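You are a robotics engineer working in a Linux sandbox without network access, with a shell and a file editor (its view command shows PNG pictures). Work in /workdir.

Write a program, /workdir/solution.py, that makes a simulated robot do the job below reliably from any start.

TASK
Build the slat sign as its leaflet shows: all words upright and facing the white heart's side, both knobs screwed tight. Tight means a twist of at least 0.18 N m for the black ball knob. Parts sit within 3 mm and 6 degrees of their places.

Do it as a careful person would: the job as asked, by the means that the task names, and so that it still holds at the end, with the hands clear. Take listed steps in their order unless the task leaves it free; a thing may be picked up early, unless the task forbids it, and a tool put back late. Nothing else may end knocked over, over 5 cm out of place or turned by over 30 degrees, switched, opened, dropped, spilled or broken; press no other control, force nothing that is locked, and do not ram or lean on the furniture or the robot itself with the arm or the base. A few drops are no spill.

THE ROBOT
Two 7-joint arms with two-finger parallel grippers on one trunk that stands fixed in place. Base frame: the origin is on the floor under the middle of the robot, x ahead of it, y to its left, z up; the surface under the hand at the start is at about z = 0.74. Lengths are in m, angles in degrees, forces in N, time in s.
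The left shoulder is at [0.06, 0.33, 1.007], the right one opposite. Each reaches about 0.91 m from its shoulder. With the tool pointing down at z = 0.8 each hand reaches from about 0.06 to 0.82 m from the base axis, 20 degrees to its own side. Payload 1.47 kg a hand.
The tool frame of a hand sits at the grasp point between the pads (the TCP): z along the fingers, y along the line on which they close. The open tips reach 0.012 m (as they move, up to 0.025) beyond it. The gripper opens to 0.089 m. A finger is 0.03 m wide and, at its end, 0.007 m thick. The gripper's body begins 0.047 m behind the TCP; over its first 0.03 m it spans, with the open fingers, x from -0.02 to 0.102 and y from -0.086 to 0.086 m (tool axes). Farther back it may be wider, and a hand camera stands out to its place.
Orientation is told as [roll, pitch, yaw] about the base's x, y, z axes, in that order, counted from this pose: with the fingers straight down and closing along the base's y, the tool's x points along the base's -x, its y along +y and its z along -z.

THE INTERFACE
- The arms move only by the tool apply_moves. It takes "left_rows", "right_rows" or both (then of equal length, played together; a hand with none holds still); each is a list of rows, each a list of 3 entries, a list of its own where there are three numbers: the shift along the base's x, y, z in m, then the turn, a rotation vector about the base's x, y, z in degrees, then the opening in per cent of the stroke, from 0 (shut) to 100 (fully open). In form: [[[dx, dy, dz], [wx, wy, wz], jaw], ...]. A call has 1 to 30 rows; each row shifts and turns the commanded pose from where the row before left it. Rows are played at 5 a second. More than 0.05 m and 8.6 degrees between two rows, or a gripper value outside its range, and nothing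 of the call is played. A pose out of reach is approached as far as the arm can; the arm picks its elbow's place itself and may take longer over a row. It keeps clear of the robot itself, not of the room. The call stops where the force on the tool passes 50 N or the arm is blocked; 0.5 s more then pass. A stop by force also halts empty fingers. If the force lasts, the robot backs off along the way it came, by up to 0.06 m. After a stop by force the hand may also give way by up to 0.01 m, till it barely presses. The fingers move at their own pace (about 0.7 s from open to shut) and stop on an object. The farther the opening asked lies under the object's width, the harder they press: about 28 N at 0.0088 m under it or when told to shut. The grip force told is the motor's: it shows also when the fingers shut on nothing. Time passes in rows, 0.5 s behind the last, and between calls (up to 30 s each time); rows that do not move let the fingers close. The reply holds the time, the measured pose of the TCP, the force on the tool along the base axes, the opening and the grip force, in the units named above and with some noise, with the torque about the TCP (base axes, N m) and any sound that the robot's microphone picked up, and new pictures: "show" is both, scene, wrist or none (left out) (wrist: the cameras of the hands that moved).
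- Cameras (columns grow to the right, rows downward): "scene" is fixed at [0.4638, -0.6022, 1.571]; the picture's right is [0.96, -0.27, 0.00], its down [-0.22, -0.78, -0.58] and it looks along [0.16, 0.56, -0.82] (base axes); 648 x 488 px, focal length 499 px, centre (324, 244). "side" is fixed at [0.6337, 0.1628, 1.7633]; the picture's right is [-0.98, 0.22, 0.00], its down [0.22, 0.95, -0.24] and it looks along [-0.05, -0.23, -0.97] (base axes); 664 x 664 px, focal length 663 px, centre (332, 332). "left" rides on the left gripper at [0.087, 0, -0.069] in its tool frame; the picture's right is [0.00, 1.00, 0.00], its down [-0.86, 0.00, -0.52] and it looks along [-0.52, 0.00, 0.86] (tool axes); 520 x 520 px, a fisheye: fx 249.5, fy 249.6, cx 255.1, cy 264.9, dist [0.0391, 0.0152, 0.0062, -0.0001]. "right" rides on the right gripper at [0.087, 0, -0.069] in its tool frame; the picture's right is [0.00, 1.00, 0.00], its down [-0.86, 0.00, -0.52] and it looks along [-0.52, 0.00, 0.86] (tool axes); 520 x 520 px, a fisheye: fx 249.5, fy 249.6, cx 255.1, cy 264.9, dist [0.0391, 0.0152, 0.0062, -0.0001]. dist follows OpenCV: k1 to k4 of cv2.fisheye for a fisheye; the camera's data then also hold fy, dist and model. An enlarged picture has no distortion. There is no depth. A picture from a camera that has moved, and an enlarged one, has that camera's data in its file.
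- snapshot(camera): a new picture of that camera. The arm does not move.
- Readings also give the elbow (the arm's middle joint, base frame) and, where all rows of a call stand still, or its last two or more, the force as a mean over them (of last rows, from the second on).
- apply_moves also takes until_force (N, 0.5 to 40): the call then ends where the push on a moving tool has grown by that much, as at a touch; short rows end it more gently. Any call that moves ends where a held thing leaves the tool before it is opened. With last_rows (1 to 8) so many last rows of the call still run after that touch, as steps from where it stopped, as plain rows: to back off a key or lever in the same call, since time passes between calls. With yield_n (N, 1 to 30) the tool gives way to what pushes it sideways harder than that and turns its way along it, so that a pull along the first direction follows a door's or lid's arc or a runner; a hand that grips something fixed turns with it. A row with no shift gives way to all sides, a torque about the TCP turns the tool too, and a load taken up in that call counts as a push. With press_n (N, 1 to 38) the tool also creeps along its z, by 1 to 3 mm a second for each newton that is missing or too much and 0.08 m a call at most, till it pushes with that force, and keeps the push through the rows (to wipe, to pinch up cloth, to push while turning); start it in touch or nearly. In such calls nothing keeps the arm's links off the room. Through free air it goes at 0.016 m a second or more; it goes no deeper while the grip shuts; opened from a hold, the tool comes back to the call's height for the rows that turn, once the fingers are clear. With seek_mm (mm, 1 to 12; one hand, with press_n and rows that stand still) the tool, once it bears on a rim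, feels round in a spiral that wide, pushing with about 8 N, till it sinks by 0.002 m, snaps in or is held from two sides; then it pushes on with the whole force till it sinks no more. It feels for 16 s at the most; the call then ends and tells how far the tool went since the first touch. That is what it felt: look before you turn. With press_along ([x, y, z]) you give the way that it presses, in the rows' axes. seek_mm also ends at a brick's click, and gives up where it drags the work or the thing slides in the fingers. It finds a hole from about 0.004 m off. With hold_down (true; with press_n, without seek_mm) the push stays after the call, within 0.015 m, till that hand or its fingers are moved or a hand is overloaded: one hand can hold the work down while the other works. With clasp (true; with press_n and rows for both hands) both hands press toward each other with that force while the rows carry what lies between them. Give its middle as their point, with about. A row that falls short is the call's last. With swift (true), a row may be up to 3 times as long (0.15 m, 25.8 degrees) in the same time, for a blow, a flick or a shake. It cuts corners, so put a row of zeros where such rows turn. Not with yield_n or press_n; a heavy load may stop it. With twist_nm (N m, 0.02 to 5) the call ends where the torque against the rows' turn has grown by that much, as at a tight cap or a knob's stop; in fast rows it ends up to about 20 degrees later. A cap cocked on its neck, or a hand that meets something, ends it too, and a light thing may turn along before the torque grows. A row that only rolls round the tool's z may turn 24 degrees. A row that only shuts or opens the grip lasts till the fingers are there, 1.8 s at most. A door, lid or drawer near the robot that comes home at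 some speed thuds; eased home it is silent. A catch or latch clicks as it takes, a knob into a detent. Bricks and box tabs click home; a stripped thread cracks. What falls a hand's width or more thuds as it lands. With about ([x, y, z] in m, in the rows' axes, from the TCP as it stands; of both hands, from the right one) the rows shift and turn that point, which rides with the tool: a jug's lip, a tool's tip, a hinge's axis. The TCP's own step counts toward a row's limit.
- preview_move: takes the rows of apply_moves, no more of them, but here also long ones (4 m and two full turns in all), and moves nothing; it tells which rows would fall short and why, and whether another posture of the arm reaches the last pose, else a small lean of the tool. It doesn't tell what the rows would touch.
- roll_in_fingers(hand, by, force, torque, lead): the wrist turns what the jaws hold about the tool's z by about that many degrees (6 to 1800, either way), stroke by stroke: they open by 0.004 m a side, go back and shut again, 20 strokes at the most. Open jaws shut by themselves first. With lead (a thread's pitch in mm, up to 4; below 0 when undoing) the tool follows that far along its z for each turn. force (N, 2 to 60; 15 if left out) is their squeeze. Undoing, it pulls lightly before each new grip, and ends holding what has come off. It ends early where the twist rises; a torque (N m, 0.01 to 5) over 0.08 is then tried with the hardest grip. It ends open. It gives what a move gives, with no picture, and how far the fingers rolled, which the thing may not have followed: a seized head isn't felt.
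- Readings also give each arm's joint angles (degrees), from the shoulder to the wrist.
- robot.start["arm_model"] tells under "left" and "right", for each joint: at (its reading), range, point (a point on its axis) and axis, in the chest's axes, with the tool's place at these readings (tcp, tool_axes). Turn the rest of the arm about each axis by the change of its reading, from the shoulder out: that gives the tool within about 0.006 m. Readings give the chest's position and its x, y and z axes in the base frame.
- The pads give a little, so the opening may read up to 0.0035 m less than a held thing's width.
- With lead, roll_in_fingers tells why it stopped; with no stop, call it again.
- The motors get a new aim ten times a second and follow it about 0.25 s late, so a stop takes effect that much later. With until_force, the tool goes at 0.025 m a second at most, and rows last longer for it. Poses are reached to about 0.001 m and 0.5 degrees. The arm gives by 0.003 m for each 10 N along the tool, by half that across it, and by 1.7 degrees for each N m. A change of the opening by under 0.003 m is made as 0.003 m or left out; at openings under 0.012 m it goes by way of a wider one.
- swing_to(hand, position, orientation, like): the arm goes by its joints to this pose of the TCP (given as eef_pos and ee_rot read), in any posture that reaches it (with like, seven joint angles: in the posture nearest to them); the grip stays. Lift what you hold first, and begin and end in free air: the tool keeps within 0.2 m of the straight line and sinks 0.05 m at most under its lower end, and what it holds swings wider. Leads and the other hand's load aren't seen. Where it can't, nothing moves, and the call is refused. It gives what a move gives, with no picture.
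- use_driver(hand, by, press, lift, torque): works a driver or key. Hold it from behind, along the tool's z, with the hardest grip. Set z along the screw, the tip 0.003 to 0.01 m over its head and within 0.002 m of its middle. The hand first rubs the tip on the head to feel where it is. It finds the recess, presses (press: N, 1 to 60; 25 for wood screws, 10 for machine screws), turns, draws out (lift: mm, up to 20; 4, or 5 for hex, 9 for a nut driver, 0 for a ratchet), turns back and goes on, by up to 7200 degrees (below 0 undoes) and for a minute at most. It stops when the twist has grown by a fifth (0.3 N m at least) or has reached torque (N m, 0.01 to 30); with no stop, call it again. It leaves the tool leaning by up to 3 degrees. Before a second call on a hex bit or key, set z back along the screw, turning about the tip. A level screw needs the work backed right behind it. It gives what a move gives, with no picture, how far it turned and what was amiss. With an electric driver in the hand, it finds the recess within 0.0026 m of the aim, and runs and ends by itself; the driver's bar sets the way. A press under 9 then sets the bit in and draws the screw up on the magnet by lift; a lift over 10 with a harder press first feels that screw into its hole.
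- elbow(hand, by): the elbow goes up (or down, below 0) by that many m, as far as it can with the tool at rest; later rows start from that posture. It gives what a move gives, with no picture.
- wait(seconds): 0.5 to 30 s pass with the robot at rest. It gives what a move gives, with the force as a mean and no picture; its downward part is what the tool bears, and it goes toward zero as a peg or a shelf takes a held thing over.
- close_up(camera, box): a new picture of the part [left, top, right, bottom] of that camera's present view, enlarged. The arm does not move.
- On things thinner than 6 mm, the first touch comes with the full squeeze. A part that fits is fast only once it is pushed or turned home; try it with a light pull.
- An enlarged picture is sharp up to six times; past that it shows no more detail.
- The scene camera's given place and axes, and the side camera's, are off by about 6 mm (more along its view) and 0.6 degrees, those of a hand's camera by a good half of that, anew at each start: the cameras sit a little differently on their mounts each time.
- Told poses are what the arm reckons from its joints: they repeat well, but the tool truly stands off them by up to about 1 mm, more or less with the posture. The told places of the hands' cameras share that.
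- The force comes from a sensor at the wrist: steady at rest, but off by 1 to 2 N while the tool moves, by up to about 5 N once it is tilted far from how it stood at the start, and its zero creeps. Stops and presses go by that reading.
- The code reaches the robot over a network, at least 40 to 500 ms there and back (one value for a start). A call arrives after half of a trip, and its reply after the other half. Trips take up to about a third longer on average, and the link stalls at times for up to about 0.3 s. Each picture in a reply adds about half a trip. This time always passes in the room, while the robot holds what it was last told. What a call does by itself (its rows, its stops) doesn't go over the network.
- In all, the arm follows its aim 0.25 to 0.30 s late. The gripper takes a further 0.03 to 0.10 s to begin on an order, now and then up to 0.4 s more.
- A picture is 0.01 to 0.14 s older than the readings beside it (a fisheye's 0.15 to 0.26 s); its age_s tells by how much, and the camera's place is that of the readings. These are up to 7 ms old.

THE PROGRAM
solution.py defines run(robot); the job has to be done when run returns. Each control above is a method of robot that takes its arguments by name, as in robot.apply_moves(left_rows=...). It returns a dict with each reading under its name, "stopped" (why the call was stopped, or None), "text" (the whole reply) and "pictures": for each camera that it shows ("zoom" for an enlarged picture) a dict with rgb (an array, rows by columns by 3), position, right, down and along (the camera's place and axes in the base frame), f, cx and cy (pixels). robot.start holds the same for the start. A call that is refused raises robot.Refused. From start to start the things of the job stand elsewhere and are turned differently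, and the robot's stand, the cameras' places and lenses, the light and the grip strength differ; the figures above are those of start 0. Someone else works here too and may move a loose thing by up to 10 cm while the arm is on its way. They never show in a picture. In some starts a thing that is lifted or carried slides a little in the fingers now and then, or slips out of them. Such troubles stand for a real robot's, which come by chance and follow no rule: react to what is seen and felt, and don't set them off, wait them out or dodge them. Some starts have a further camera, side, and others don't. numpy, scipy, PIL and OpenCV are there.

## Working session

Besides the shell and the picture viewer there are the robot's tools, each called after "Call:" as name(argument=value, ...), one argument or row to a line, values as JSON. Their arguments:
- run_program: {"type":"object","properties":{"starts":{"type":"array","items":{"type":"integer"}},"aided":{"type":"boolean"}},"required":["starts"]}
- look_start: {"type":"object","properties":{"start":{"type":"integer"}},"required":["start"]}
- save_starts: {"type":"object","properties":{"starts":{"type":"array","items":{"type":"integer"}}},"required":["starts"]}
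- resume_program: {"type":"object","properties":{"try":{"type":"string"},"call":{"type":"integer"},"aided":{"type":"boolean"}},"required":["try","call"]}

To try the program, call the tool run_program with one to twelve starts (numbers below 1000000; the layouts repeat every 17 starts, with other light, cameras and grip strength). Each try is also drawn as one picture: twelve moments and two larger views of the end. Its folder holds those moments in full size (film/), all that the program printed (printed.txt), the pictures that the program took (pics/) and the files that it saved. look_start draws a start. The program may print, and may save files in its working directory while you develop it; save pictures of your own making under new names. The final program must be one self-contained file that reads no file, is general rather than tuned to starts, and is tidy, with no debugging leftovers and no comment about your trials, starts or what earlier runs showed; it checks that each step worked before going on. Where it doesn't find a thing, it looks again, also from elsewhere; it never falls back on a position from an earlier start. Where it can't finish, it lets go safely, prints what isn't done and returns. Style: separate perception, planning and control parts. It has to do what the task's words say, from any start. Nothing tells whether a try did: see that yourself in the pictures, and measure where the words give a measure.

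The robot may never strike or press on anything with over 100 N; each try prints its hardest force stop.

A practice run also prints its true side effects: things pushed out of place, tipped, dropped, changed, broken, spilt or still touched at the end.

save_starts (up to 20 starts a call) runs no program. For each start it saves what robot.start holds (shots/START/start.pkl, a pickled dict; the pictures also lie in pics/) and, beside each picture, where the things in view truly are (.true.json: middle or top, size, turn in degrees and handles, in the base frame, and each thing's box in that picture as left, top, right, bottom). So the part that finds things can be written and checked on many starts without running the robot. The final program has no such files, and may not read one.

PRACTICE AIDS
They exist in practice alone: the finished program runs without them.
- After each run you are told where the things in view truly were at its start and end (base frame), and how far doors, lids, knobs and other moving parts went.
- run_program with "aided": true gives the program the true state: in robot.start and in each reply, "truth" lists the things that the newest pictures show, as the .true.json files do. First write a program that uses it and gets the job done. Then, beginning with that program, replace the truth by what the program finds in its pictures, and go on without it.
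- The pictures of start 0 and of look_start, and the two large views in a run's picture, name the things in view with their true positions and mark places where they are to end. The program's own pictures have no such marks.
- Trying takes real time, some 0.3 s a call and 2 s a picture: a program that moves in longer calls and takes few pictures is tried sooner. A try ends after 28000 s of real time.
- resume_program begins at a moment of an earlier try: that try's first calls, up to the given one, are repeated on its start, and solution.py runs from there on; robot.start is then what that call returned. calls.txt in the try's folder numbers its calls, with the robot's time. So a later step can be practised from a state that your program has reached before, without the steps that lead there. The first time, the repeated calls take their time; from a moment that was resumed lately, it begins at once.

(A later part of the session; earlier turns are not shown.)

```bash
cd /workdir && cat src/a_geometry.py src/b_shapes.py src/c_camera.py src/d_fit.py
```

```text
"""Builds the slat sign: two posts on the foot, four slats, the top rail, two knobs.

The file has five parts: geometry, the parts' shapes, perception, planning and control.
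Lengths are in m and angles in degrees; a pose is a 4 x 4 matrix in the base frame.
"""
import functools
import itertools
from dataclasses import dataclass, field, replace

import cv2
import numpy as np
from scipy import ndimage
from scipy.optimize import least_squares
from scipy.spatial.transform import Rotation


class Setback(Exception):
    """A step didn't work out; the text says what is amiss."""


# ======================================================================================
# Geometry
# ======================================================================================

EX, EY, EZ = np.eye(3)
TOOL_DOWN = np.diag([-1.0, 1.0, -1.0])
HANDS = ("left", "right")
SIDE = {"left": 1.0, "right": -1.0}
OTHER = {"left": "right", "right": "left"}


def unit(v):
    v = np.asarray(v, float)
    return v / (np.linalg.norm(v, axis=-1, keepdims=True) + 1e-12)


def rot(vector):
    """Rotation matrix of a rotation vector."""
    return cv2.Rodrigues(np.radians(np.asarray(vector, float)))[0]


def rotvec(matrix):
    return Rotation.from_matrix(matrix[:3, :3]).as_rotvec(degrees=True)


def pose(position=(0, 0, 0), rotation=None):
    result = np.eye(4)
    result[:3, 3] = position
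    if rotation is not None:
        result[:3, :3] = rotation
    return result


HALF_TURN = pose(rotation=np.diag([-1.0, -1.0, 1.0]))


def inverse(p):
    return pose(-p[:3, :3].T @ p[:3, 3], p[:3, :3].T)


def apply(p, points):
    return np.asarray(points, float) @ p[:3, :3].T + p[:3, 3]


def shifted(p, shift):
    return pose(p[:3, 3] + shift, p[:3, :3])


def turned(p, vector, about):
    """The pose p, turned by a rotation vector about a point."""
    r = rot(vector)
    return pose(about + r @ (p[:3, 3] - about), r @ p[:3, :3])


def axes_zx(z, x):
    """Axes with this z and an x as near to the given one as can be."""
    z = unit(z)
    x = unit(x - z * (z @ x))
    return np.stack([x, np.cross(z, x), z], axis=1)


def angle_between(a, b):
    return float(np.degrees(np.arccos(np.clip(unit(a) @ unit(b), -1, 1))))


def heading(v):
    return float(np.degrees(np.arctan2(v[1], v[0])))


def pose_gap(a, b):
    """Distance and angle between two poses."""
    cosine = (np.trace(a[:3, :3].T @ b[:3, :3]) - 1) / 2
    return np.linalg.norm(a[:3, 3] - b[:3, 3]), np.degrees(np.arccos(np.clip(cosine, -1, 1)))


def pointing_down(yaw, lean=0.0):
    """Tool axes with the fingers down; a lean above 0 raises the camera's side."""
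    return rot(EZ * yaw) @ TOOL_DOWN @ rot(EY * lean)


# ======================================================================================
# Shapes of the parts and of the hand
# ======================================================================================

BOARD_THICKNESS = 0.009
TENON_X = 0.095  # from the foot's middle; the studs and the rail's holes are as far apart
FOOT_HEIGHT = 0.022
TENON_HEIGHT = 0.022
POST_HEIGHT = 0.13
POST_TOP = FOOT_HEIGHT + POST_HEIGHT
STUD_HEIGHT = 0.024
SLAT_HEIGHT = 0.032
RAIL_HEIGHT = 0.014
KNOB_WAIST = 0.0143  # the height of a knob's middle over its base


@dataclass(eq=False)
class Shape:
    """A part in its own frame.

    Each row of edges is a spot on an edge: its place, the normals of the two faces that
    meet there, the radius by which it is rounded, whether it shows as a crease when both
    faces are seen, and whether it is on the part's outside. A round part has no edges.
    """
    kind: str
    boxes: list
    edges: np.ndarray = None
    surface: np.ndarray = None  # points all over it

    def __post_init__(self):
        self.middle, self.size = np.mean(self.boxes[0], axis=0), np.ptp(self.boxes[0], axis=0)
        self.corners = np.concatenate([box_corners(box) for box in self.boxes])
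        if self.surface is None:
            self.surface = np.concatenate([box_surface(*box, 0.012) for box in self.boxes])


@dataclass(eq=False)
class Part:
    name: str
    shape: Shape
    colour: str
    pose: np.ndarray = None  # None while it isn't known
    seat: np.ndarray = None  # its place in the foot's frame, once it is built in

    @property
    def middle(self):
        return apply(self.pose, self.shape.middle)

    @property
    def solids(self):
        return [(self.pose, box) for box in self.shape.boxes]


def edge_spots(start, end, normal_a, normal_b, radius=0.0, crease=True, outer=True):
    count = int(np.clip(np.linalg.norm(np.subtract(end, start)) / 0.00237, 3, 24))
    share = 0.06 + 0.88 * (np.arange(count)[:, None] + 0.5) / count
    rest = np.r_[unit(normal_a), unit(normal_b), radius, crease, outer]
    return np.c_[(1 - share) * start + share * end, np.tile(rest, (count, 1))]


def prism_edges(outline, bottom, top, radius=0.0, outer=True):
    """Edges of an upright prism with a counter-clockwise outline."""
    points = np.c_[outline, np.zeros(len(outline))]
    normals = unit(np.cross(np.roll(points, -1, axis=0) - points, EZ))
    rows = []
    for k, (a, b) in enumerate(zip(points, np.roll(points, -1, axis=0))):
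        rows.append(edge_spots(a + EZ * top, b + EZ * top, normals[k], EZ, radius, outer=outer))
        rows.append(edge_spots(a + EZ * bottom, b + EZ * bottom, normals[k], -EZ, radius, outer=outer))
        if np.cross(normals[k - 1], normals[k])[2] > 0:
            rows.append(edge_spots(a + EZ * bottom, a + EZ * top, normals[k - 1], normals[k], radius, outer=outer))
    return np.concatenate(rows)


def box_edges(box, radius=0.0, outer=True):
    (x0, y0, z0), (x1, y1, z1) = np.add(box, [[radius], [-radius]])
    return prism_edges([(x0, y0), (x1, y0), (x1, y1), (x0, y1)], z0, z1, radius, outer)


def hole_edges(middle, radius, facing):
    spokes = [rot(EZ * angle) @ EX for angle in range(0, 360, 15)]
    return np.array([np.r_[middle + spoke * radius, facing, -spoke, 0, True, False] for spoke in spokes])


def lathe_edges(profile, outer=True):
    """Edges of a convex turned body with a flat base; they show only as its outline."""
    points = np.array([(r, 0, z) for r, z in profile])
    normals = [-EZ] + [unit(np.cross(EY, b - a)) for a, b in zip(points, points[1:])] + [EZ]
    rims = np.array([np.r_[p, a, b, 0, False, outer] for p, a, b in zip(points, normals, normals[1:]) if p[0] > 0.001])
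    flanks = np.concatenate([edge_spots(a, b, rot(EZ * -5) @ n, rot(EZ * 5) @ n, 0, False, outer)
                             for a, b, n in zip(points, points[1:], normals[1:])])
    rows = np.r_[rims, flanks]
    return np.concatenate([np.c_[(rows[:, :9].reshape(-1, 3) @ rot(EZ * angle).T).reshape(-1, 9), rows[:, 9:]]
                           for angle in range(0, 360, 10)])


def centred_box(size, middle=(0, 0, 0)):
    return np.array([np.subtract(middle, np.divide(size, 2)), np.add(middle, np.divide(size, 2))])


def box_corners(box):
    return np.array(list(itertools.product(*np.transpose(box))))


def box_surface(low, high, step):
    """Points that cover the faces of a box."""
    ticks = [np.linspace(a, b, int(np.ceil((b - a) / step)) + 1) for a, b in zip(low, high)]
    points = np.stack(np.meshgrid(*ticks, indexing="ij"), axis=-1).reshape(-1, 3)
    return points[np.any(np.isclose(points, low) | np.isclose(points, high), axis=1)]


def box_distance(points, place, box):
    """How far the points are outside a placed box; below 0 inside it."""
    excess = np.abs((points - apply(place, np.mean(box, axis=0))) @ place[:3, :3]) - np.ptp(box, axis=0) / 2
    return np.linalg.norm(np.maximum(excess, 0), axis=-1) + np.minimum(excess.max(axis=-1), 0)


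def foot_shape():
    """The origin is under the middle; the heart is on the side of -y."""
    body = centred_box((0.24, 0.076, FOOT_HEIGHT), EZ * FOOT_HEIGHT / 2)
    tenons = [centred_box((0.012, 0.012, 0.02), (s * TENON_X, 0, FOOT_HEIGHT + 0.01)) for s in (-1, 1)]
    edges = [box_edges(body, 0.0017)] + [box_edges(tenon, outer=False) for tenon in tenons]
    return Shape("foot", [body] + tenons, np.concatenate(edges))


def post_shape():
    """The origin is under the middle; the groove faces +x."""
    half = [(0.009, 0.005), (0.016, 0.005), (0.016, 0.013), (-0.016, 0.013)]
    outline = [(x, -y) for x, y in half[::-1]] + half
    top = POST_HEIGHT + STUD_HEIGHT
    stud = lathe_edges(((0.003, POST_HEIGHT), (0.003, top - 0.001), (0.0022, top)), outer=False)
    boxes = [centred_box((0.032, 0.026, POST_HEIGHT), EZ * POST_HEIGHT / 2),
             centred_box((0.0042, 0.0042, STUD_HEIGHT), EZ * (top - STUD_HEIGHT / 2))]
    return Shape("post", boxes, np.r_[prism_edges(outline, 0, POST_HEIGHT), stud])


def slat_shape():
    """The word is on the side of -y and upright when z is up."""
    body = centred_box((0.171, 0.009, SLAT_HEIGHT))
    return Shape("slat", [body], box_edges(body, 0.0008))


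def rail_shape():
    body = centred_box((0.24, 0.034, RAIL_HEIGHT))
    holes = [hole_edges(EX * s * TENON_X + up * RAIL_HEIGHT / 2, 0.0035, up) for s in (-1, 1) for up in (EZ, -EZ)]
    return Shape("rail", [body], np.concatenate([box_edges(body)] + holes))


def knob_shape():
    """The hole faces -z."""
    heights, radii = (-KNOB_WAIST, -0.0123, -0.0054, 0.0058, KNOB_WAIST), (0.00995, 0.00995, 0.01385, 0.0137, 0.0063)
    z = np.interp(np.linspace(0, 4, 25), range(5), heights)
    profile = np.c_[np.interp(z, heights, radii), 0 * z, z]
    surface = np.concatenate([profile @ rot(EZ * angle) for angle in range(0, 360, 5)])
    return Shape("knob", [centred_box((0.027, 0.027, 2 * KNOB_WAIST))], surface=surface)


def board_shape():
    """The origin is in the middle of the top; the pegs of the slat rack are on the side of +y."""
    body = centred_box((0.34, 0.68, BOARD_THICKNESS), -EZ * BOARD_THICKNESS / 2)
    pegs = [centred_box((0.008, 0.012, 0.012), (-0.105 + 0.06 * slot + aside, y, 0.006))
            for slot in range(4) for aside in (-0.0095, 0.0095) for y in (0.185, 0.305)]
    return Shape("board", [body] + pegs, box_edges(body))


def leaflet_shape():
    """The origin is in the middle of the lower edge; the print faces -x."""
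    sheet = centred_box((0.002, 0.42, 0.3), (0.001, 0, 0.151))
    return Shape("leaflet", [sheet], box_edges(sheet))


FOOT, POST, SLAT, RAIL, KNOB = foot_shape(), post_shape(), slat_shape(), rail_shape(), knob_shape()
BOARD, LEAFLET = board_shape(), leaflet_shape()
LEAFLET_LEAN = 30.0
EASEL = np.array([(0, -0.21, -0.1), (0.15, 0.21, 0.305)])  # the leaflet with the space behind it
BENCH = np.array([(-0.22, -0.7, -0.1), (0.7, 0.7, -BOARD_THICKNESS)])  # in the board's frame


def tip_reach(opening):
    """How far the fingertips reach beyond the TCP at an opening."""
    return float(np.interp(opening, [0.0, 0.028, 0.053, 0.07, 0.089], [0.0248, 0.0238, 0.0207, 0.0173, 0.012]))


def finger_boxes(opening):
    half, tip = opening / 2, tip_reach(opening)
    knuckle = np.interp(opening, [0.0, 0.028, 0.089], [0.055, 0.068, 0.087])
    boxes = [((-0.015, half, tip - 0.015), (0.015, half + 0.009, tip)),
             ((-0.015, half, tip - 0.04), (0.015, half + 0.013, tip - 0.015)),
             ((-0.015, half, tip - 0.06), (0.015, half + 0.028, tip - 0.036)),
             ((-0.013, 0.012, -0.09), (0.013, knuckle, tip - 0.05))]
    return [np.sort(np.multiply(box, (1, side, 1)), axis=0) for box in boxes for side in (-1, 1)]


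STROKE = 0.089
ARM_RADIUS = 0.065
PALM = np.array([(-0.028, -0.054, -0.12), (0.028, 0.054, -0.047)])
HAND_BOXES = np.array([PALM,
                       [(-0.045, -0.054, -0.25), (0.045, 0.054, -0.12)],  # wrist
                       [(-0.058, -0.03, -0.122), (-0.028, 0.03, -0.081)],  # the gripper's drive
                       [(0.028, -0.012, -0.13), (0.09, 0.012, -0.085)],  # the camera's strut
                       [(0.074, -0.024, -0.105), (0.108, 0.024, -0.067)]])  # camera


@dataclass
class Load:
    """A part in a hand."""
    hand: str
    part: Part
    pose: np.ndarray  # in the tool's frame
    width: float
    seat: np.ndarray = None  # the seat that it is being lowered into


# ======================================================================================
# Perception: cameras and their calibration
# ======================================================================================

NOMINAL_TABLE_Z = 0.74
AREA = np.array([[0.12, -0.72], [0.9, 0.62]])  # the patch of the table that is searched
CAMERA_MOUNT = pose((0.0868, 0, -0.0692), [[0, -0.85583, -0.51726], [1, 0, 0], [0, -0.51726, 0.85583]])
BOARD_RGB = np.array([108.0, 126.0, 155.0])  # pictures are balanced so that the board has this colour


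@dataclass
class Calibration:
    mount: np.ndarray = field(default_factory=CAMERA_MOUNT.copy)  # the camera's told pose on the tool
    shift: np.ndarray = field(default_factory=lambda: np.zeros(3))  # of its told places from the tool's
    offset: np.ndarray = field(default_factory=pose)  # of its true pose from the told one
    gains: np.ndarray = field(default_factory=lambda: np.ones(3))  # that balance its colours


def ramp(x, zero, one):
    return np.clip((x - zero) / (one - zero), 0, 1)


class View:
    """A picture from a hand's camera, with that camera's pose and lens."""

    def __init__(self, picture, opening, calibration, arm_points=()):
        self.rgb = np.ascontiguousarray(picture["rgb"], dtype=np.uint8)
        axes = np.stack([picture["right"], picture["down"], picture["along"]], axis=1)
        self.told = pose(picture["position"], Rotation.from_matrix(axes).as_matrix())
        self.opening, self.arm_points = opening, arm_points
        self.focal = np.array([picture["f"], picture.get("fy", picture["f"])], float)
        self.centre = np.array([picture["cx"], picture["cy"]], float) - 0.5
        self.bend = np.array(picture["dist"], float) if picture.get("model") == "fisheye" else None
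        self.calibrate(calibration)

    def calibrate(self, calibration):
        told = shifted(self.told, -calibration.shift)
        self.pose, self.tool = told @ calibration.offset, told @ inverse(calibration.mount)
        self.gains = calibration.gains
        self._colours = None
        self.clear = np.ones(self.rgb.shape[:2], np.uint8)  # 0 where the scene doesn't show
        if self.bend is not None:
            rows, columns = np.indices(self.clear.shape)
            self.clear[np.hypot(columns - self.centre[0], rows - self.centre[1]) > 1.14 * self.focal[0]] = 0
        hand = [apply(self.tool, box_surface(low - 0.0005, high + 0.0005, 0.01))
                for low, high in finger_boxes(self.opening) + [PALM]]
        ball = ARM_RADIUS * unit(box_surface(-np.ones(3), np.ones(3), 0.7))
        for points in hand + [point + ball for point in self.arm_points]:
            self.cover(points)

    def cover(self, points):
        """Marks what the hull of these points hides."""
        local = apply(inverse(self.pose), points)
        pixels = np.clip(self.pixels_of(local[local[:, 2] > 0.01]), -30000, 30000)
        if len(pixels):
< truncated lines 368-379 >
... 60, 85)),
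                    "black": ramp(blue, 90, 72) * ramp(abs(v - u - 0.1), 0.3, 0.19) * ramp(np.maximum(u, v), -0.1, -0.04),
                    "blue": ramp(v - u, 0.16, 0.26) * ramp(blue, 60, 85)}
            self._colours = {key: (share * 255).astype(np.uint8) for key, share in maps.items()}
        return self._colours[name]

    @property
    def position(self):
        return self.pose[:3, 3]

    def _bent(self, angle):
        return angle * np.polyval(np.r_[self.bend[::-1], 1.0], angle ** 2)

    def pixels_of(self, local):
        """Pixels of points that are given in the camera's own axes."""
        if self.bend is None:
            return local[..., :2] / np.maximum(local[..., 2:], 1e-4) * self.focal + self.centre
        radius = np.linalg.norm(local[..., :2], axis=-1, keepdims=True) + 1e-9
        return local[..., :2] / radius * self._bent(np.arctan2(radius, local[..., 2:])) * self.focal + self.centre

    def project(self, points):
        return self.pixels_of((points - self.position) @ self.pose[:3, :3])

    def rays(self, pixels):
        """Unit directions of pixels, in the camera's own axes."""
        flat = (pixels - self.centre) / self.focal
        if self.bend is None:
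            return unit(np.concatenate([flat, np.ones_like(flat[..., :1])], axis=-1))
        radius = np.linalg.norm(flat, axis=-1, keepdims=True) + 1e-9
        table = np.linspace(0, 1.5, 1500)
        angle = np.interp(radius, self._bent(table), table)
        return np.concatenate([flat / radius * np.sin(angle), np.cos(angle)], axis=-1)

    def sample(self, image, points):
        """Values of an image of this view's size where the points show."""
        return read_pixels(image, self.project(points))

    def sees(self, points):
        return self.sample(self.clear, points) > 0


def read_pixels(image, pixels):
    """Bilinear values at an array of pixels; 0 outside the image."""
    flat = np.clip(pixels.reshape(-1, 2), -9, 9999).astype(np.float32)
    count = len(flat)
    flat = np.concatenate([flat, np.zeros((512 - count % 512, 2), np.float32)]).reshape(-1, 512, 2)
    values = cv2.remap(image, flat, None, cv2.INTER_LINEAR)
    return values.reshape((-1,) + image.shape[2:])[:count].reshape(pixels.shape[:-1] + image.shape[2:])


def level_grid(z, step):
    """Points of a level plane; the first index runs along x, the second along y."""
    x, y = np.meshgrid(*(np.arange(low, high, step) for low, high in AREA.T), indexing="ij")
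    return np.stack([x, y, np.full_like(x, z)], axis=-1)


def matched_rays(views, board_z):
    """Follows spots on the board from view to view. Gives view numbers (n, 2) and rays (n, 2, 3)."""
    step = 0.0012
    grid = level_grid(board_z, step)
    prints, masks = [], []
    for view in views:
        pixels = view.project(grid)
        steep = np.linalg.norm((grid - view.position)[..., :2], axis=-1) < 1.3 * (view.position[2] - board_z)
        blue = (read_pixels(view.colour("blue") * view.clear, pixels) > 100) & steep
        mask = ndimage.binary_erosion(ndimage.binary_closing(blue, iterations=2), iterations=3).astype(np.float32)
        grey = np.log(read_pixels(view.rgb.astype(np.float32).mean(axis=2), pixels) + 4) * mask
        fine, coarse = (cv2.GaussianBlur(grey, (0, 0), s) / (cv2.GaussianBlur(mask, (0, 0), s) + 1e-6) for s in (1, 4))
        prints.append((128 + 127 * np.tanh(20 * (fine - coarse)) * mask).astype(np.uint8))
        masks.append((cv2.blur(mask, (21, 21)) > 0.9).astype(np.uint8))
    numbers, rays = [], []
    for i, j in itertools.combinations(range(len(views)), 2):
        spots = cv2.goodFeaturesToTrack(prints[i], 80, 0.01, 12, mask=masks[i] & masks[j], blockSize=9)
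        if spots is None:
            continue
        found, good, _ = cv2.calcOpticalFlowPyrLK(prints[i], prints[j], spots, None, winSize=(25, 25), maxLevel=2)
        cells = np.concatenate([spots, found], axis=1)[good[:, 0] > 0]
        places = grid[0, 0] + step * (cells[..., 1:] * EX + cells[..., :1] * EY)
        numbers += [(i, j)] * len(places)
        rays.append(np.stack([apply(inverse(views[k].pose), places[:, n]) for n, k in enumerate((i, j))], axis=1))
    if len(numbers) < 50:
        raise Setback("the project board isn't in sight")
    return np.array(numbers), np.concatenate(rays)


def find_fingers(views):
    """Where the point between the open fingers is in the camera's axes, from close-ups of them."""
    rows = []
    for side in (-1, 1):
        inner, outer = (side * (views[0].opening / 2 + depth) for depth in (0.0003, 0.0073))
        rows += [edge_spots([-0.0145, inner, -0.022], [-0.0145, inner, 0.008], -EX, -side * EY),
                 edge_spots([-0.011, inner, 0.0115], [0.011, inner, 0.0115], EZ, -side * EY),
                 edge_spots([0.015, outer, -0.006], [0.015, outer, 0.009], EX, side * EY)]
    fingers = Shape("fingers", [centred_box((0.005, views[0].opening - 0.02, 0.005))], np.concatenate(rows))
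    for view in views:
        view.clear[:] = 1
    found = fit_edges(fingers, "black", views[0].tool, views, SHIFT, reach=0.008).pose
    return apply(inverse(views[0].pose), found[:3, 3])


def told_mount(views, tools):
    """The camera's told pose on the tool, and by how much its told places stand off the tool's."""
    slopes = np.concatenate([np.c_[tool[:3, :3], EX, EY] for tool in tools])
    gaps = np.concatenate([view.told[:3, 3] - tool[:3, 3] for view, tool in zip(views, tools)])
    answer = np.linalg.lstsq(slopes, gaps, rcond=None)[0]
    turn = Rotation.from_matrix([tool[:3, :3].T @ view.told[:3, :3] for view, tool in zip(views, tools)]).mean()
    return pose(answer[:3], turn.as_matrix()), np.r_[answer[3:], 0]


def calibrate(views, tools, finger_views):
    """Calibrates a hand's camera from its views of the board and of its own fingers.

    Gives the calibration and the board's height.
    """
    pixels = np.concatenate([view.rgb[view.clear > 0][::7] for view in views]).astype(float)
    gains = BOARD_RGB / np.median(pixels[(pixels[:, 2] > 1.18 * pixels[:, 0]) & (pixels[:, 2] > 100)], axis=0)
    mount, shift = told_mount(views, tools)
    fingers = find_fingers(finger_views)

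    def offset(p):
        """The unknowns: three turns in 0.1 degrees, then two shifts of the fingers and the board's height in mm."""
        turn = rot(p[:3] / 10)
        return pose(apply(inverse(mount), (p[3] / 1000, p[4] / 1000, 0)) - turn @ fingers, turn)

    def gaps_on_board(p, numbers, rays):
        poses = (np.array([view.told for view in views]) @ offset(p))[numbers]
        origins, lines = poses[..., :3, 3], np.einsum("nkij,nkj->nki", poses[..., :3, :3], rays)
        hits = origins + lines * ((p[5] / 1000 - origins[..., 2]) / lines[..., 2])[..., None]
        return np.r_[(hits[:, 0, :2] - hits[:, 1, :2]).ravel() * 1000, p[:5] * 0.2]

    unknowns = np.r_[np.zeros(5), 1000 * (NOMINAL_TABLE_Z + BOARD_THICKNESS)]
    for view in views:
        view.calibrate(Calibration(mount, shift, offset(unknowns), gains))
    matches = matched_rays(views, unknowns[5] / 1000)
    for spread in (2.0, 0.4):
        unknowns = least_squares(gaps_on_board, unknowns, args=matches, loss="cauchy", f_scale=spread).x
    print("calibration", np.round(unknowns, 1), len(matches[0]), np.median(np.abs(gaps_on_board(unknowns, *matches))).round(2))  #DEV
    calibration = Calibration(mount, shift, offset(unknowns), gains)
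    for view in views:
        view.calibrate(calibration)
    return calibration, unknowns[5] / 1000


# ======================================================================================
# Perception: fitting a shape's edges to pictures
# ======================================================================================

ANY_MOVE = (0, 1, 2, 3, 4, 5)  # shifts along x, y, z, then turns about them
LEVEL_MOVE = (0, 1, 2, 5)
SLIDE = (0, 1, 5)
SHIFT = (0, 1, 2)


@dataclass
class Fit:
    pose: np.ndarray
    outline: float = 0.0  # the share of the shape's outline that the pictures bear out
    detail: float = 0.0  # how closely they bear out all of its sharp edges, 0 to 1
    evidence: float = 0.0  # how many more spots on those edges are seen than missed
    fill: float = 0.0  # the share of it that shows its colour

    @property
    def quality(self):
        return self.outline * min(self.fill / 0.8, 1.0)


def hidden(points, eye, solids):
    """Whether one of the solids, each a pose and a box, lies between the points and the eye."""
    result = np.zeros(len(points), bool)
    for place, (low, high) in solids:
        back = inverse(place)
        start = apply(back, points)
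        way = apply(back, eye) - start + 1e-12
        a, b = (low - start) / way, (high - start) / way
        enter, leave = np.minimum(a, b).max(axis=1), np.maximum(a, b).min(axis=1)
        result |= (enter < leave) & (leave > 0) & (enter < 1)
    return result


def round_outline(shape, place, view, solids):
    points = apply(place, shape.surface)
    sight = axes_zx(place[:3, 3] - view.position, view.pose[:3, 0])
    x, y, depth = ((points - view.position) @ sight).T
    sectors = np.degrees(np.arctan2(y, x)) // 7.5
    order = np.lexsort((-np.hypot(x, y) / depth, sectors))
    points = points[order[np.unique(sectors[order], return_index=True)[1]]]
    across = unit(np.cross(np.roll(points, -1, axis=0) - np.roll(points, 1, axis=0), points - view.position))
    keep = view.sees(points) & ~hidden(points, view.position, solids)
    return points[keep], np.cross(sight[:, 2], across)[keep], across[keep], keep[keep], ~keep[keep]


def visible_edges(shape, place, view, solids):
    """Edge spots that a view shows: places, directions along and across, which are outline, which soft."""
    if shape.edges is None:
        return round_outline(shape, place, view, solids)
    edges, r = shape.edges, place[:3, :3]
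    points, a, b = apply(place, edges[:, :3]), edges[:, 3:6] @ r.T, edges[:, 6:9] @ r.T
    sight = unit(view.position - points)
    facing_a, facing_b = np.sum(a * sight, axis=1), np.sum(b * sight, axis=1)
    outline = facing_a * facing_b < 0
    keep = outline | ((np.minimum(facing_a, facing_b) > 0.08) & (edges[:, 10] > 0))
    edges, points, a, b, sight, outline = (x[keep] for x in (edges, points, a, b, sight, outline))
    along, out = unit(np.cross(a, b)), unit(a + b)
    across = unit(np.cross(along, sight))
    across *= np.where(np.sum(across * out, axis=1) < 0, -1, 1)[:, None]
    points = points + edges[:, 9:10] * np.where(outline[:, None], across, out)
    own = [(place, box) for box in shape.boxes]
    keep = view.sees(points) & ~hidden(points + out * (0.0004 + 0.5 * edges[:, 9:10]), view.position, own + list(solids))
    soft = (edges[:, 9] > 0) & ~outline
    return points[keep], along[keep], across[keep], (outline & (edges[:, 11] > 0))[keep], soft[keep]


def edge_offsets(view, colour, spots, reach):
    """Looks across each edge spot for the picture's edge. Gives its offset and its strength."""
    points, along, across, outline, _ = spots
    pixel = np.linalg.norm(points - view.position, axis=1).mean() / view.focal[0]
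    reach = max(reach, 2 * pixel)
    step = max(reach / 14, 0.6 * pixel)
    ticks = np.arange(-int(reach / step) - 4, int(reach / step) + 5) * step
    probes = (points[:, None, None] + across[:, None, None] * ticks[:, None, None]
              + along[:, None, None] * np.arange(-2, 3)[:, None] * max(pixel, 0.0003))
    pixels = view.project(probes)
    profile = np.sqrt(read_pixels(view.rgb, pixels).mean(axis=2) + 8) * 20
    strength = np.linalg.norm(ndimage.gaussian_filter1d(profile, 1.2, axis=1, order=1, mode="nearest"), axis=2)
    appeal = np.minimum(strength, 12 + 0.2 * strength) * np.exp(-0.7 * (ticks / reach) ** 2)
    inside = read_pixels(view.colour(colour), pixels).mean(axis=2) / 255
    fall = -ndimage.gaussian_filter1d(inside, 2.0, axis=1, order=1, mode="nearest") * 5
    appeal[outline] *= np.clip(fall[outline] + 0.25, 0.03, 1)
    appeal[:, 1:-1] *= (strength[:, 1:-1] >= strength[:, :-2]) & (strength[:, 1:-1] >= strength[:, 2:])
    appeal *= ndimage.minimum_filter1d(read_pixels(view.clear, pixels).min(axis=2), 7, axis=1)
    best = appeal[:, 3:-3].argmax(axis=1) + 3
    rows = np.arange(len(points))
    before, peak, after = (strength[rows, best + k] for k in (-1, 0, 1))
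    offset = ticks[best] + step * np.clip(0.5 * (after - before) / (2 * peak - before - after + 1e-6), -0.5, 0.5)
    return offset, peak * (appeal[rows, best] > 0), pixel


def colour_fill(shape, colour, place, views, solids):
    """The share of a shape that shows its colour in the views."""
    inset = 0.007 if shape is KNOB else 0.002
    points = apply(place, box_surface(shape.boxes[0][0] + inset, shape.boxes[0][1] - inset, shape.size.max() / 12))
    seen = [view.sees(points) & ~hidden(points, view.position, solids) for view in views]
    shown = np.concatenate([view.sample(view.colour(colour), points[mask]) for view, mask in zip(views, seen)])
    return shown.sum() / 255 / max(len(shown), 1)


def fit_edges(shape, colour, place, views, moves=ANY_MOVE, reach=0.006, solids=(), axes=np.eye(3), finest=0.0008):
    """Moves a shape until its edges lie on those in the views. The allowed moves are told in the given axes."""
    reaches = [reach] + list(np.geomspace(reach, finest, 2 + int(2 * np.log2(reach / finest)))) + [finest]
    for reach in reaches:
        middle = apply(place, shape.middle)
        rows = []
        for view in views:
            spots = visible_edges(shape, place, view, solids)
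            points, _, across, outline, soft = spots
            if len(points) >= 5:
                offset, strength, pixel = edge_offsets(view, colour, spots, reach)
                rows.append((np.c_[across @ axes, np.cross(points - middle, across) @ axes][:, moves], offset,
                             strength, np.full(len(points), max(reach / 3, 0.6 * pixel)), outline, soft))
        if not rows:
            return Fit(place)
        slopes, offsets, strengths, scales, outline, soft = map(np.concatenate, zip(*rows))
        trust = np.clip((strengths - 1.2) / 4, 0, 1) * np.where(soft, 0.2, 1)
        stiffness = np.diag(np.r_[[1.0] * 3, [shape.size.max() ** 2 / 16] * 3][list(moves)]) / reach ** 2
        change = np.zeros(len(moves))
        for widen in (3, 2, 1, 1, 1):
            weights = trust / (scales ** 2 + (offsets - slopes @ change) ** 2 / widen ** 2)
            change = np.linalg.solve((slopes.T * weights) @ slopes + stiffness, (slopes.T * weights) @ offsets)
        full = np.zeros(6)
        full[list(moves)] = change
        place = shifted(turned(place, axes @ np.degrees(full[3:]), middle), axes @ full[:3])
    misses = np.where(trust > 0.15, np.abs(offsets - slopes @ change) / scales, np.inf)
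    return Fit(place, np.sum(misses[outline] < 2) / (outline.sum() + 3), np.mean(1 / (1 + misses[~soft] ** 2)),
               np.sum(np.sign(1.5 - misses[~soft])), colour_fill(shape, colour, place, views, solids))
```

```bash
cd /workdir && sed -n 50,72p src/c_camera.py; cat src/e_find.py src/e_orient.py src/f_scene.py
```

```text
    def cover(self, points):
        """Marks what the hull of these points hides."""
        local = apply(inverse(self.pose), points)
        pixels = np.clip(self.pixels_of(local[local[:, 2] > 0.01]), -30000, 30000)
        if len(pixels):
            cv2.fillConvexPoly(self.clear, cv2.convexHull(pixels.astype(np.int32)), 0)

    def colour(self, name):
        """A map, 0 to 255, of how well each pixel fits a colour."""
        if self._colours is None:
            smooth = cv2.GaussianBlur(self.rgb.astype(np.float32), (0, 0), 1.0 if self.bend is None else 0.5)
            red, green, blue = cv2.split(smooth * self.gains.astype(np.float32) + 4)
            u, v = np.log(red / green), np.log(blue / green)
            glare = ramp(smooth.min(axis=2), 240, 250)
            maps = {"brown": ramp(u, 0.15, 0.23) * ramp(v, 0.05, -0.05) * ramp(green, 165, 140),
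                    "green": ramp(u, -0.01, -0.07) * ramp(v, -0.02, -0.09) * (1 - glare),
                    "white": np.maximum(glare, ramp(np.hypot(u - 0.01, v), 0.13, 0.07) * ramp(green, 60, 85)),
                    "black": ramp(blue, 90, 72) * ramp(abs(v - u - 0.1), 0.3, 0.19) * ramp(np.maximum(u, v), -0.1, -0.04),
                    "blue": ramp(v - u, 0.16, 0.26) * ramp(blue, 60, 85)}
            self._colours = {key: (share * 255).astype(np.uint8) for key, share in maps.items()}
        return self._colours[name]

# ======================================================================================
# Perception: finding things on the table
# ======================================================================================

CELL = 0.003
PART_COLOURS = ("brown", "green", "white", "black")
RESTING = {FOOT: [(0, 0, 0)],
           POST: [(0, 0, 0), (0, 90, 0), (120 / 3 ** 0.5,) * 3, (0, 60, 0), (0, 45, 0), (0, 30, 0)],
           SLAT: [(0, 0, 0), (90, 0, 0), (0, 90, 0), (0, 20, 0), (0, 45, 0)],
           RAIL: [(0, 0, 0), (90, 0, 0), (0, 12, 0), (0, 35, 0)],
           KNOB: [(0, 0, 0)]}  # turns into the ways in which a part may stand, lie or lean


def nearest_views(views, point, count):
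    seeing = [view for view in views if view.sees(point[None])[0]]
    return sorted(seeing, key=lambda view: np.linalg.norm(view.position - point))[:count]


def colour_share(views, colour, points):
    """For each point, the share of the views that show the colour there."""
    votes, weights = 0.0, 0.5
    for view in views:
        pixels = view.project(points)
        seen = read_pixels(view.clear, pixels).astype(float)
        votes, weights = votes + seen * read_pixels(view.colour(colour), pixels) / 255, weights + seen
    return votes / weights


def find_board(views, height):
    grid = level_grid(height, CELL)
    labels, _ = ndimage.label(ndimage.binary_opening(colour_share(views, "blue", grid) > 0.5, iterations=2))
    sizes = np.bincount(labels.ravel())
    corners = cv2.boxPoints(cv2.minAreaRect(grid[(labels > 0) & (sizes[labels] > 1500)][:, :2].astype(np.float32)))
    across = min(corners[1] - corners[0], corners[2] - corners[1], key=np.linalg.norm)
    rough = pose(np.r_[corners.mean(axis=0), height], rot(EZ * heading(across)))
    board = fit_edges(BOARD, "blue", rough, views, SLIDE, reach=0.012, finest=0.002).pose
    pegs = np.mean(BOARD.boxes[1:], axis=1)
    return min(board, board @ HALF_TURN, key=lambda place: colour_share(views, "blue", apply(place, pegs)).mean())


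def find_leaflet(views, table_z):
    """Finds the leaflet by its lower edge: white paper above, none on the table before it or to its sides."""
    grid = level_grid(table_z, CELL)
    paper, ground = (colour_share(views, "white", grid + EZ * up).astype(np.float32) for up in (0.005, 0.0))
    along = np.linspace(-0.2, 0.2, 21)
    inside = np.c_[np.full(21, 0.003), along]
    outside = np.r_[inside - (0.012, 0), [(x, y) for x in (0.003, 0.01) for y in (-0.23, -0.22, 0.22, 0.23)]]
    seeds = np.argwhere(paper > 0.5)[::2]
    guesses = []
    for yaw in np.arange(-60, 60, 1.5):
        high, low = (read_pixels(image, (seeds[:, None] + spots @ rot(EZ * yaw)[:2, :2].T / CELL)[..., ::-1])
                     for image, spots in ((paper, inside), (ground, outside)))
        scores = high.mean(axis=1) - low.mean(axis=1)
        guesses.append((scores.max(), pose(grid[tuple(seeds[scores.argmax()])], rot(EZ * yaw) @ rot(EY * LEAFLET_LEAN))))
    rough = max(guesses, key=lambda guess: guess[0])[1]
    return fit_edges(LEAFLET, "white", rough, views, SLIDE, reach=0.015, finest=0.003).pose


class Votes:
    """For each cell of the space over the table, the share of the views that show each colour there."""

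    def __init__(self, views, board):
        self.board, self.table_z = board, board[2, 3] - BOARD_THICKNESS
        ground = level_grid(self.table_z + CELL / 2, CELL)
        rows, columns = np.array(ground.shape[:2]) // 8
        coarse = ground[:8 * rows:8, :8 * columns:8] + 3.5 * CELL * (EX + EY)
        self.origin = ground[0, 0]
        self.shares = np.zeros((len(PART_COLOURS), 8 * rows, 8 * columns, 72), np.uint8)
        layers = []
        for view in views:
            steep = view.rays(np.dstack(np.indices(view.clear.shape)[::-1])) @ view.pose[2, :3] < -0.5
            seen = view.clear * steep
            layers.append((view, seen, np.dstack([view.colour(name) * seen for name in PART_COLOURS])))
        for level in range(self.shares.shape[3]):
            votes = np.zeros((8 * rows, 8 * columns, len(PART_COLOURS)), np.uint16)
            count = np.zeros(votes.shape[:2], np.uint8)
            for view, seen, colours in layers:
                pixels = cv2.resize(view.project(coarse + EZ * CELL * level).astype(np.float32), None, fx=8, fy=8)
                votes += cv2.remap(colours, pixels, None, cv2.INTER_LINEAR)
                count += cv2.remap(seen, pixels, None, cv2.INTER_LINEAR)
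            self.shares[..., level] = np.minimum(votes.transpose(2, 0, 1) / (count + np.float32(0.7)), 255)

    def unexplained(self, shares, solids):
        """A colour's shares without the cells of known solids, and the spots at which it stands out."""
        cells = np.argwhere(shares > 60)
        points = self.origin + CELL * cells
        taken = box_distance(points, self.board, BENCH + [(-0.05, 0.08, 0), (0, -0.08, 1)]) > 0
        for place, box in solids:
            taken |= box_distance(points, place, box) < 0.003
        free = shares.copy()
        free[tuple(cells[taken].T)] = 0
        surround = np.mean([shares[tuple(np.clip(cells + step, 0, np.array(shares.shape) - 1).T)]
                            for step in itertools.product((-14, 0, 14), (-14, 0, 14), (0,))], axis=0)
        return free, points[free[tuple(cells.T)] > np.maximum(130, surround + 50)]

    def candidates(self, shape, colour, solids):
        """Scored poses at which the shape is filled with its colour and not flanked by it."""
        shares = self.shares[PART_COLOURS.index(colour)]
        free, seeds = self.unexplained(shares, solids)
        if not len(seeds):
            return []
        half, inset = shape.size / 2, 0.0065 if shape is KNOB else 0.003
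        inside = box_surface(inset - half, half - inset, 0.016)
        around = box_surface(inset - half - 0.011, half - inset + 0.011, 0.02)
        around = around[np.sum(np.abs(around) > half, axis=1) == 1]

        def score(middles, turns, order):
            filled, flanked = (ndimage.map_coordinates(
                volume, (middles[:, :, None] + turns @ spots.T - self.origin[:, None]).transpose(1, 0, 2) / CELL,
                order=order, mode="nearest") for volume, spots in ((free, inside), (shares, around)))
            sideways = 1.15 - np.abs(turns[:, 2]) @ (np.abs(around) > half).T
            lowest = middles[:, 2] - np.abs(turns[:, 2]) @ half - self.table_z
            return ((filled.mean(axis=1) - 0.9 * np.average(flanked, axis=1, weights=sideways)) / 255
                    - 30 * np.abs(lowest - np.clip(lowest, -0.002, 0.035)))

        random = np.random.default_rng(0)
        seeds = random.permutation(seeds)[:1200]
        tries = [rot(EZ * yaw) @ rot(rest) for rest in RESTING[shape]
                 for yaw in range(0, 1 if shape is KNOB else 360, 24)]
        scores = np.array([score(seeds, np.tile(turn, (len(seeds), 1, 1)), 0) for turn in tries])
        best = spread_out(seeds, scores.max(axis=0), 0.008, 80)
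        middles, turns = seeds[best], np.array(tries)[scores.argmax(axis=0)[best]]
        scores = score(middles, turns, 1)
        levers = np.sqrt(np.sum(half ** 2) - half ** 2)
        may_turn = {KNOB: (0, 0, 0), FOOT: (0, 0, 1)}.get(shape, (1, 1, 1))
        for size in np.geomspace(0.01, 0.001, 160):
            steps = random.normal(0, size, (2, len(middles), 3)) * (random.random((2, len(middles), 3)) < 0.35)
            moved = middles + np.einsum("nij,nj->ni", turns, steps[0])
            swung = turns @ Rotation.from_rotvec(steps[1] * may_turn / levers).as_matrix()
            new = score(moved, swung, 1)
            better = new > scores
            middles[better], turns[better], scores[better] = moved[better], swung[better], new[better]
        return [(scores[k], pose(middles[k] - turns[k] @ shape.middle, turns[k]))
                for k in spread_out(middles, scores, 0.02, 5) if scores[k] > max(0.15, 0.6 * scores.max())]


def find_part(part, votes, views, solids):
    """The best fit of a part among the places where its colour shows."""
    shape, found = part.shape, [(0.0, Fit(None))]
    length = np.eye(3)[shape.size.argmax()]
    votes.fits = []  #DEV
    for score, place in votes.candidates(shape, part.colour, solids):
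        near = nearest_views(views, apply(place, shape.middle), 6)
        tries = [place]
        if shape not in (FOOT, KNOB):
            up = place[2, :3] - length * (place[2, :3] @ length)
            tries += [spun(shape, place, length * np.degrees(np.arctan2(np.cross(side, up) @ length, side @ up)))
                      for side in np.eye(3)[length == 0]]
        for start in tries:
            moves = {FOOT: LEVEL_MOVE, KNOB: SHIFT}.get(shape, ANY_MOVE)
            fit = fit_edges(shape, part.colour, start, near, moves, 0.01, solids, finest=0.002)
            apart = np.all([box_distance(apply(fit.pose, shape.surface), *solid) > 0 for solid in solids], axis=0)
            votes.fits.append(fit); fit.score = score * apart.mean()  #DEV
            found.append((score * apart.mean() * fit.quality * fit.detail, fit))
    return max(found, key=lambda pair: pair[0])[1]


def spread_out(points, scores, distance, count):
    """The numbers of the best points, no two of them closer than the distance."""
    chosen, scores = [], scores.copy()
    while len(chosen) < count and np.isfinite(scores.max()):
        chosen.append(scores.argmax())
        scores[np.linalg.norm(points - points[chosen[-1]], axis=1) < distance] = -np.inf
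    return chosen


# ======================================================================================
# Perception: which way round a part is
# ======================================================================================

WORDS = {  # the ink on each slat, in cells of 2 x 3 mm; the leaflet shows the slats in this order from below
    "brown": """
        ....................##..........................................
        ....................#.....................#.....................
        ...................#................#....##.....................
        ..................##.....###..###...#...##...#..................
        .................##.##..##.#.##.##...##.#....#..................
        .................#..#..##...#..##....#.##....##.................
        ................##.##.##...##..#....#..#..##.##.................
        ...............##..##..#....#..#....#..##.#.##..................""",
    "green": """
        ................................................................
        ..##.##..###.##....###...##.##.#####.###.###.###.###..##.####...
        .##...#...##..##....##...#..##..#.##...#..##...#.##....#..##....
        ###.......##.###...#.##.....##....##.#....##.##..##....#..##....
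        ###..###..#####....#.###....##....##.#....##.#...##....#..##....
        .##..###..##.##...#...##....##....##...#..##.....##....#..##...#
        ..##.##...##..##..#...###...##....##..##..##......##..#...##..##
        ................................................................""",
    "white": """
        ..#............................................#........##......
        ..#............................................#....#...##......
        .##................................................##...##......
        .##..##...#..##..###.#..#..#.....#.#...#..##.#.#...##...###.##..
        .##...#..##..#...##....#..##.......#...#...#...#...#....##..##..
        .##..##..##......##....##..........#...#...#..##...#....##..##..
        .#...##..##...#..##....##.........##..##..#...##...#....#...##..
        .#...###..####...#......###........###.###.....##..###..#...##..""",
    "black": """
        ...##.###.....###....######.##.#####.#####.#########.####.###...
        ..##...##.....###....##.###..##.###...###...###...##..###..###..
        .###....#......###...#..###..#..###...###...###....#..###..###..
        ####.........##.###.....###.....###.#.###...######....###.###...
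        ####..####...#..###.....###.....###...###...######....###.##....
        .###...###..##.#.###....###.....###...###...###....#..###.###...
        .###...##...#....###....###.....###...###...###...##..###..###..
        ...##.###..###...####...####...####...####.###..####..####..###.""",
}
HEART = np.array([0, -0.021, FOOT_HEIGHT])


def spun(shape, place, vector):
    """The pose of a shape that is turned about its middle, in its own axes."""
    return turned(place, place[:3, :3] @ vector, apply(place, shape.middle))


def levelled(shape, place, tolerance):
    """The pose with the shape's most upright axis set plumb, if that moves no corner beyond the tolerance."""
    axis = place[:3, 2 if shape is KNOB else np.abs(place[2, :3]).argmax()]
    up = EZ * np.sign(axis[2])
    level = turned(place, unit(np.cross(axis, up)) * angle_between(axis, up), apply(place, shape.middle))
    return level if np.abs(apply(level - place, shape.corners)).max() < tolerance else place


def facing(view, point, normal):
    return unit(view.position - point) @ normal


def word_match(colour, place, views, solids):
    """How well the front of a slat at this pose shows its word, up to 1."""
    ink = np.array([[cell == "#" for cell in row] for row in WORDS[colour].split()], np.float32)
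    ink = cv2.resize(-ink if colour == "white" else ink, (128, 24))
    x, z = np.meshgrid(np.linspace(-0.0635, 0.0635, 128), np.linspace(0.0115, -0.0115, 24))
    points = apply(place, np.dstack([x, np.full_like(x, -SLAT.size[1] / 2), z])).reshape(-1, 3)
    best = 0.0
    for view in views:
        seen = view.sees(points) & ~hidden(points, view.position, solids)
        if facing(view, place[:3, 3], -place[:3, 1]) > 0.15 and seen.mean() > 0.4:
            shown = cv2.GaussianBlur(view.sample(view.rgb, points)[:, 2].reshape(24, 128).astype(float), (0, 0), 0.7)
            shown, wanted = shown.ravel()[seen], ink.ravel()[seen]
            best = max(best, np.cov(shown, wanted)[0, 1] / (np.hypot(shown.std(), 1.5) * wanted.std() + 1e-6))
    return best


def hole_evidence(place, views):
    """Above 0 where the views show a knob's dark hole at this pose, below 0 where they miss it."""
    spokes = np.array([rot(EZ * angle) @ EX for angle in range(0, 360, 20)])
    hole, base = (apply(place, spokes * radius - EZ * KNOB_WAIST) for radius in (0.0012, 0.006))
    darker = [np.median(view.sample(view.rgb, hole)) < 0.72 * np.median(view.sample(view.rgb, base))
              for view in views if facing(view, hole[0], -place[:3, 2]) > 0.4]
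    return 2 * np.mean(darker) - 1 if darker else 0.0


def orient_foot(part, views, solids):
    def heart_brightness(place):
        return np.median([view.sample(view.rgb, apply(place, [HEART]))[0, 2] for view in views])

    return max(part.pose, part.pose @ HALF_TURN, key=heart_brightness), True


def orient_post(part, views, solids):
    tries = [spun(POST, spun(POST, part.pose, EX * flip), EZ * spin) for flip in (0, 180) for spin in (0, 90, 180, 270)]
    fits = [fit_edges(POST, part.colour, place, views, reach=0.005, solids=solids) for place in tries if place[2, 2] > -0.5]
    print("post variants", np.sort([fit.evidence for fit in fits])[::-1][:3])  #DEV
    return max(fits, key=lambda fit: fit.evidence).pose, True


def orient_slat(part, views, solids):
    tries = [spun(SLAT, part.pose, turn) for turn in 180 * np.eye(4, 3)]
    matches = [word_match(part.colour, place, views, solids) for place in tries]
    print("word matches", np.round(matches, 2))  #DEV
    if max(matches) > 0.5:
        return tries[np.argmax(matches)], True
    return max(tries, key=lambda place: 0.1 * place[2, 2]
               - max(facing(view, place[:3, 3], -place[:3, 1]) for view in views)), False


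def orient_knob(part, views, solids):
    def merit(fit):
        alone = [fit_edges(KNOB, part.colour, fit.pose, [view], SHIFT, 0.001, solids).detail for view in views]
        return np.mean(alone) + 0.15 * hole_evidence(fit.pose, views)

    tries = [pose(part.middle, rot(EZ * yaw) @ rot(EY * tilt))
             for tilt in (0, 35, 90, 135, 180) for yaw in range(0, 360 if tilt % 180 else 1, 45)]
    fits = [fit_edges(KNOB, part.colour, place, views, reach=0.002, solids=solids) for place in tries]
    _b = sorted([(round(merit(f), 2), round(angle_between(f.pose[:3, 2], EZ)), tuple(f.pose[:3, 2])) for f in fits])[::-1]; print("knob variants", _b[0][:2], [b[:2] for b in _b if angle_between(b[2], _b[0][2]) > 20][:2])  #DEV
    return max(fits, key=merit).pose, True


def examine(part, views, solids):
    """Fits a part to close views of it. Gives the fit, and whether it is sure which way round the part is."""
    moves = SHIFT if part.shape is KNOB else ANY_MOVE
    rough = max((fit_edges(part.shape, part.colour, part.pose, views, moves, reach, solids) for reach in (0.005, 0.02)),
                key=lambda fit: fit.quality)
    if rough.fill < 0.5:
        return rough, False
    orient = {FOOT: orient_foot, POST: orient_post, SLAT: orient_slat, KNOB: orient_knob}.get(part.shape)
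    place, sure = orient(replace(part, pose=rough.pose), views, solids) if orient else (rough.pose, True)
    level = levelled(part.shape, place, 0.004 if part.shape is KNOB else 0.002)
    return fit_edges(part.shape, part.colour, level, views, ANY_MOVE if level is place else LEVEL_MOVE, 0.0015, solids), sure


# ======================================================================================
# Perception: what is known of the table
# ======================================================================================

FOUND = 0.5  # the least quality of a fit that is believed


class Scene:
    def __init__(self):
        self.board = self.leaflet = None
        self.foot = Part("foot", FOOT, "brown")
        self.posts = [Part(f"{which} post", POST, "white") for which in ("first", "second")]
        self.slats = [Part(f"{colour} slat", SLAT, colour) for colour in WORDS]
        self.rail = Part("rail", RAIL, "brown")
        self.knobs = [Part(f"{which} knob", KNOB, "black") for which in ("first", "second")]
        self.parts = [self.foot, *self.posts, self.rail, *self.slats, *self.knobs]  # the larger ones first

    @property
    def built(self):
        return [part for part in self.parts if part.seat is not None]

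    @property
    def loose(self):
        return [part for part in self.parts if part.seat is None and part is not self.foot]

    def solids(self, *without):
        """The board, the leaflet and the parts, each as poses with boxes."""
        fixed = [(self.leaflet, EASEL)] + [(self.board, box) for box in BOARD.boxes]
        return fixed + [solid for part in self.parts if part.pose is not None and part not in without
                        for solid in part.solids]

    def sign_corners(self):
        return np.concatenate([apply(part.pose, part.shape.corners) for part in [self.foot] + self.built])

    def put_sign(self, place):
        self.foot.pose = place
        for part in self.built:
            part.pose = place @ part.seat

    def find_sign(self, votes, views, taken):
        """Finds the foot, under whatever is built on it."""
        foot = self.foot
        if self.built:
            starts = [foot.pose] + [min(place, place @ HALF_TURN, key=lambda way: pose_gap(way, foot.pose)[1])
                                    for _, place in votes.candidates(FOOT, foot.colour, taken)]
            fits = [fit_edges(FOOT, foot.colour, start, nearest_views(views, start[:3, 3], 8), LEVEL_MOVE, 0.01,
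                              [(start @ part.seat, part.shape.boxes[0]) for part in self.built], finest=0.002)
                    for start in starts]
            fit = max(fits, key=lambda other: other.quality)
        else:
            fit = find_part(foot, votes, views, taken)
        trace_fit("found", foot, fit)  #DEV
        if fit.quality < FOUND:
            raise Setback("the foot isn't in sight")
        self.put_sign(fit.pose)

    def find_parts(self, views):
        """Finds the sign and all loose parts anew."""
        votes = Votes(views, self.board)
        taken = [(self.leaflet, EASEL + [[-0.008], [0.008]]), (self.board, BOARD.boxes[0] - EZ * 0.003)]
        self.find_sign(votes, views, taken)
        taken += [solid for part in [self.foot] + self.built for solid in part.solids]
        for part in self.loose:
            fit = find_part(part, votes, views, taken)
            part.pose = levelled(part.shape, fit.pose, 0.004) if fit.quality > FOUND else None
            trace_fit("found", part, fit)  #DEV
            if part.pose is not None:
                taken += part.solids

    def refit(self, part, views, moves, reach):
        fit = fit_edges(part.shape, part.colour, part.pose, views, moves, reach, self.solids(part))
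        trace_fit("refit", part, fit)  #DEV
        return fit

    def refit_sign(self, views):
        """Measures the foot, and how the posts stand on it within their play."""
        fit = self.refit(self.foot, views, LEVEL_MOVE, 0.008)
        if fit.quality < FOUND:
            raise Setback("the foot isn't where it was")
        self.put_sign(fit.pose)
        if not self.built:
            self.foot.pose, _ = orient_foot(self.foot, views, ())
        for post in self.posts:
            if post.seat is not None:
                fit = self.refit(post, views, ANY_MOVE, 0.004)
                standing = shifted(fit.pose, EZ * (post.pose[2, 3] - fit.pose[2, 3]))
                if fit.quality > FOUND and pose_gap(standing, post.pose)[0] < 0.004:
                    post.pose = standing

    def sign_shows(self, view):
        """Whether a view shows the sign where it is thought to be."""
        parts = [part for part in [self.foot] + self.built if part.shape is not SLAT]
        fits = [fit_edges(part.shape, part.colour, part.pose, [view], SHIFT, 0.003, self.solids(part), finest=0.0015)
                for part in parts]
        print("   shows", [fit.evidence for fit in fits])  #DEV
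        return sum(fit.evidence for fit in fits) >= 0

    def fit_over_seat(self, part, views):
        """The best fit of a part in its seat, or stuck on the way down to it."""
        seat = self.foot.pose @ part.seat
        travel = POST_TOP + 0.016 - part.seat[2, 3] if part.shape is SLAT else 0.02
        moves = {KNOB: SHIFT, SLAT: (2, 4)}.get(part.shape, ANY_MOVE)
        fits = [fit_edges(part.shape, part.colour, shifted(seat, EZ * height), views, moves, 0.005,
                          self.solids(part), self.foot.pose[:3, :3]) for height in np.arange(0, travel, 0.008)]
        trace_fit("seat", part, max(fits, key=lambda fit: fit.quality * fit.detail * (1.2 if fit is fits[0] else 1)))  #DEV
        return max(fits, key=lambda fit: fit.quality * fit.detail * (1.2 if fit is fits[0] else 1))
```

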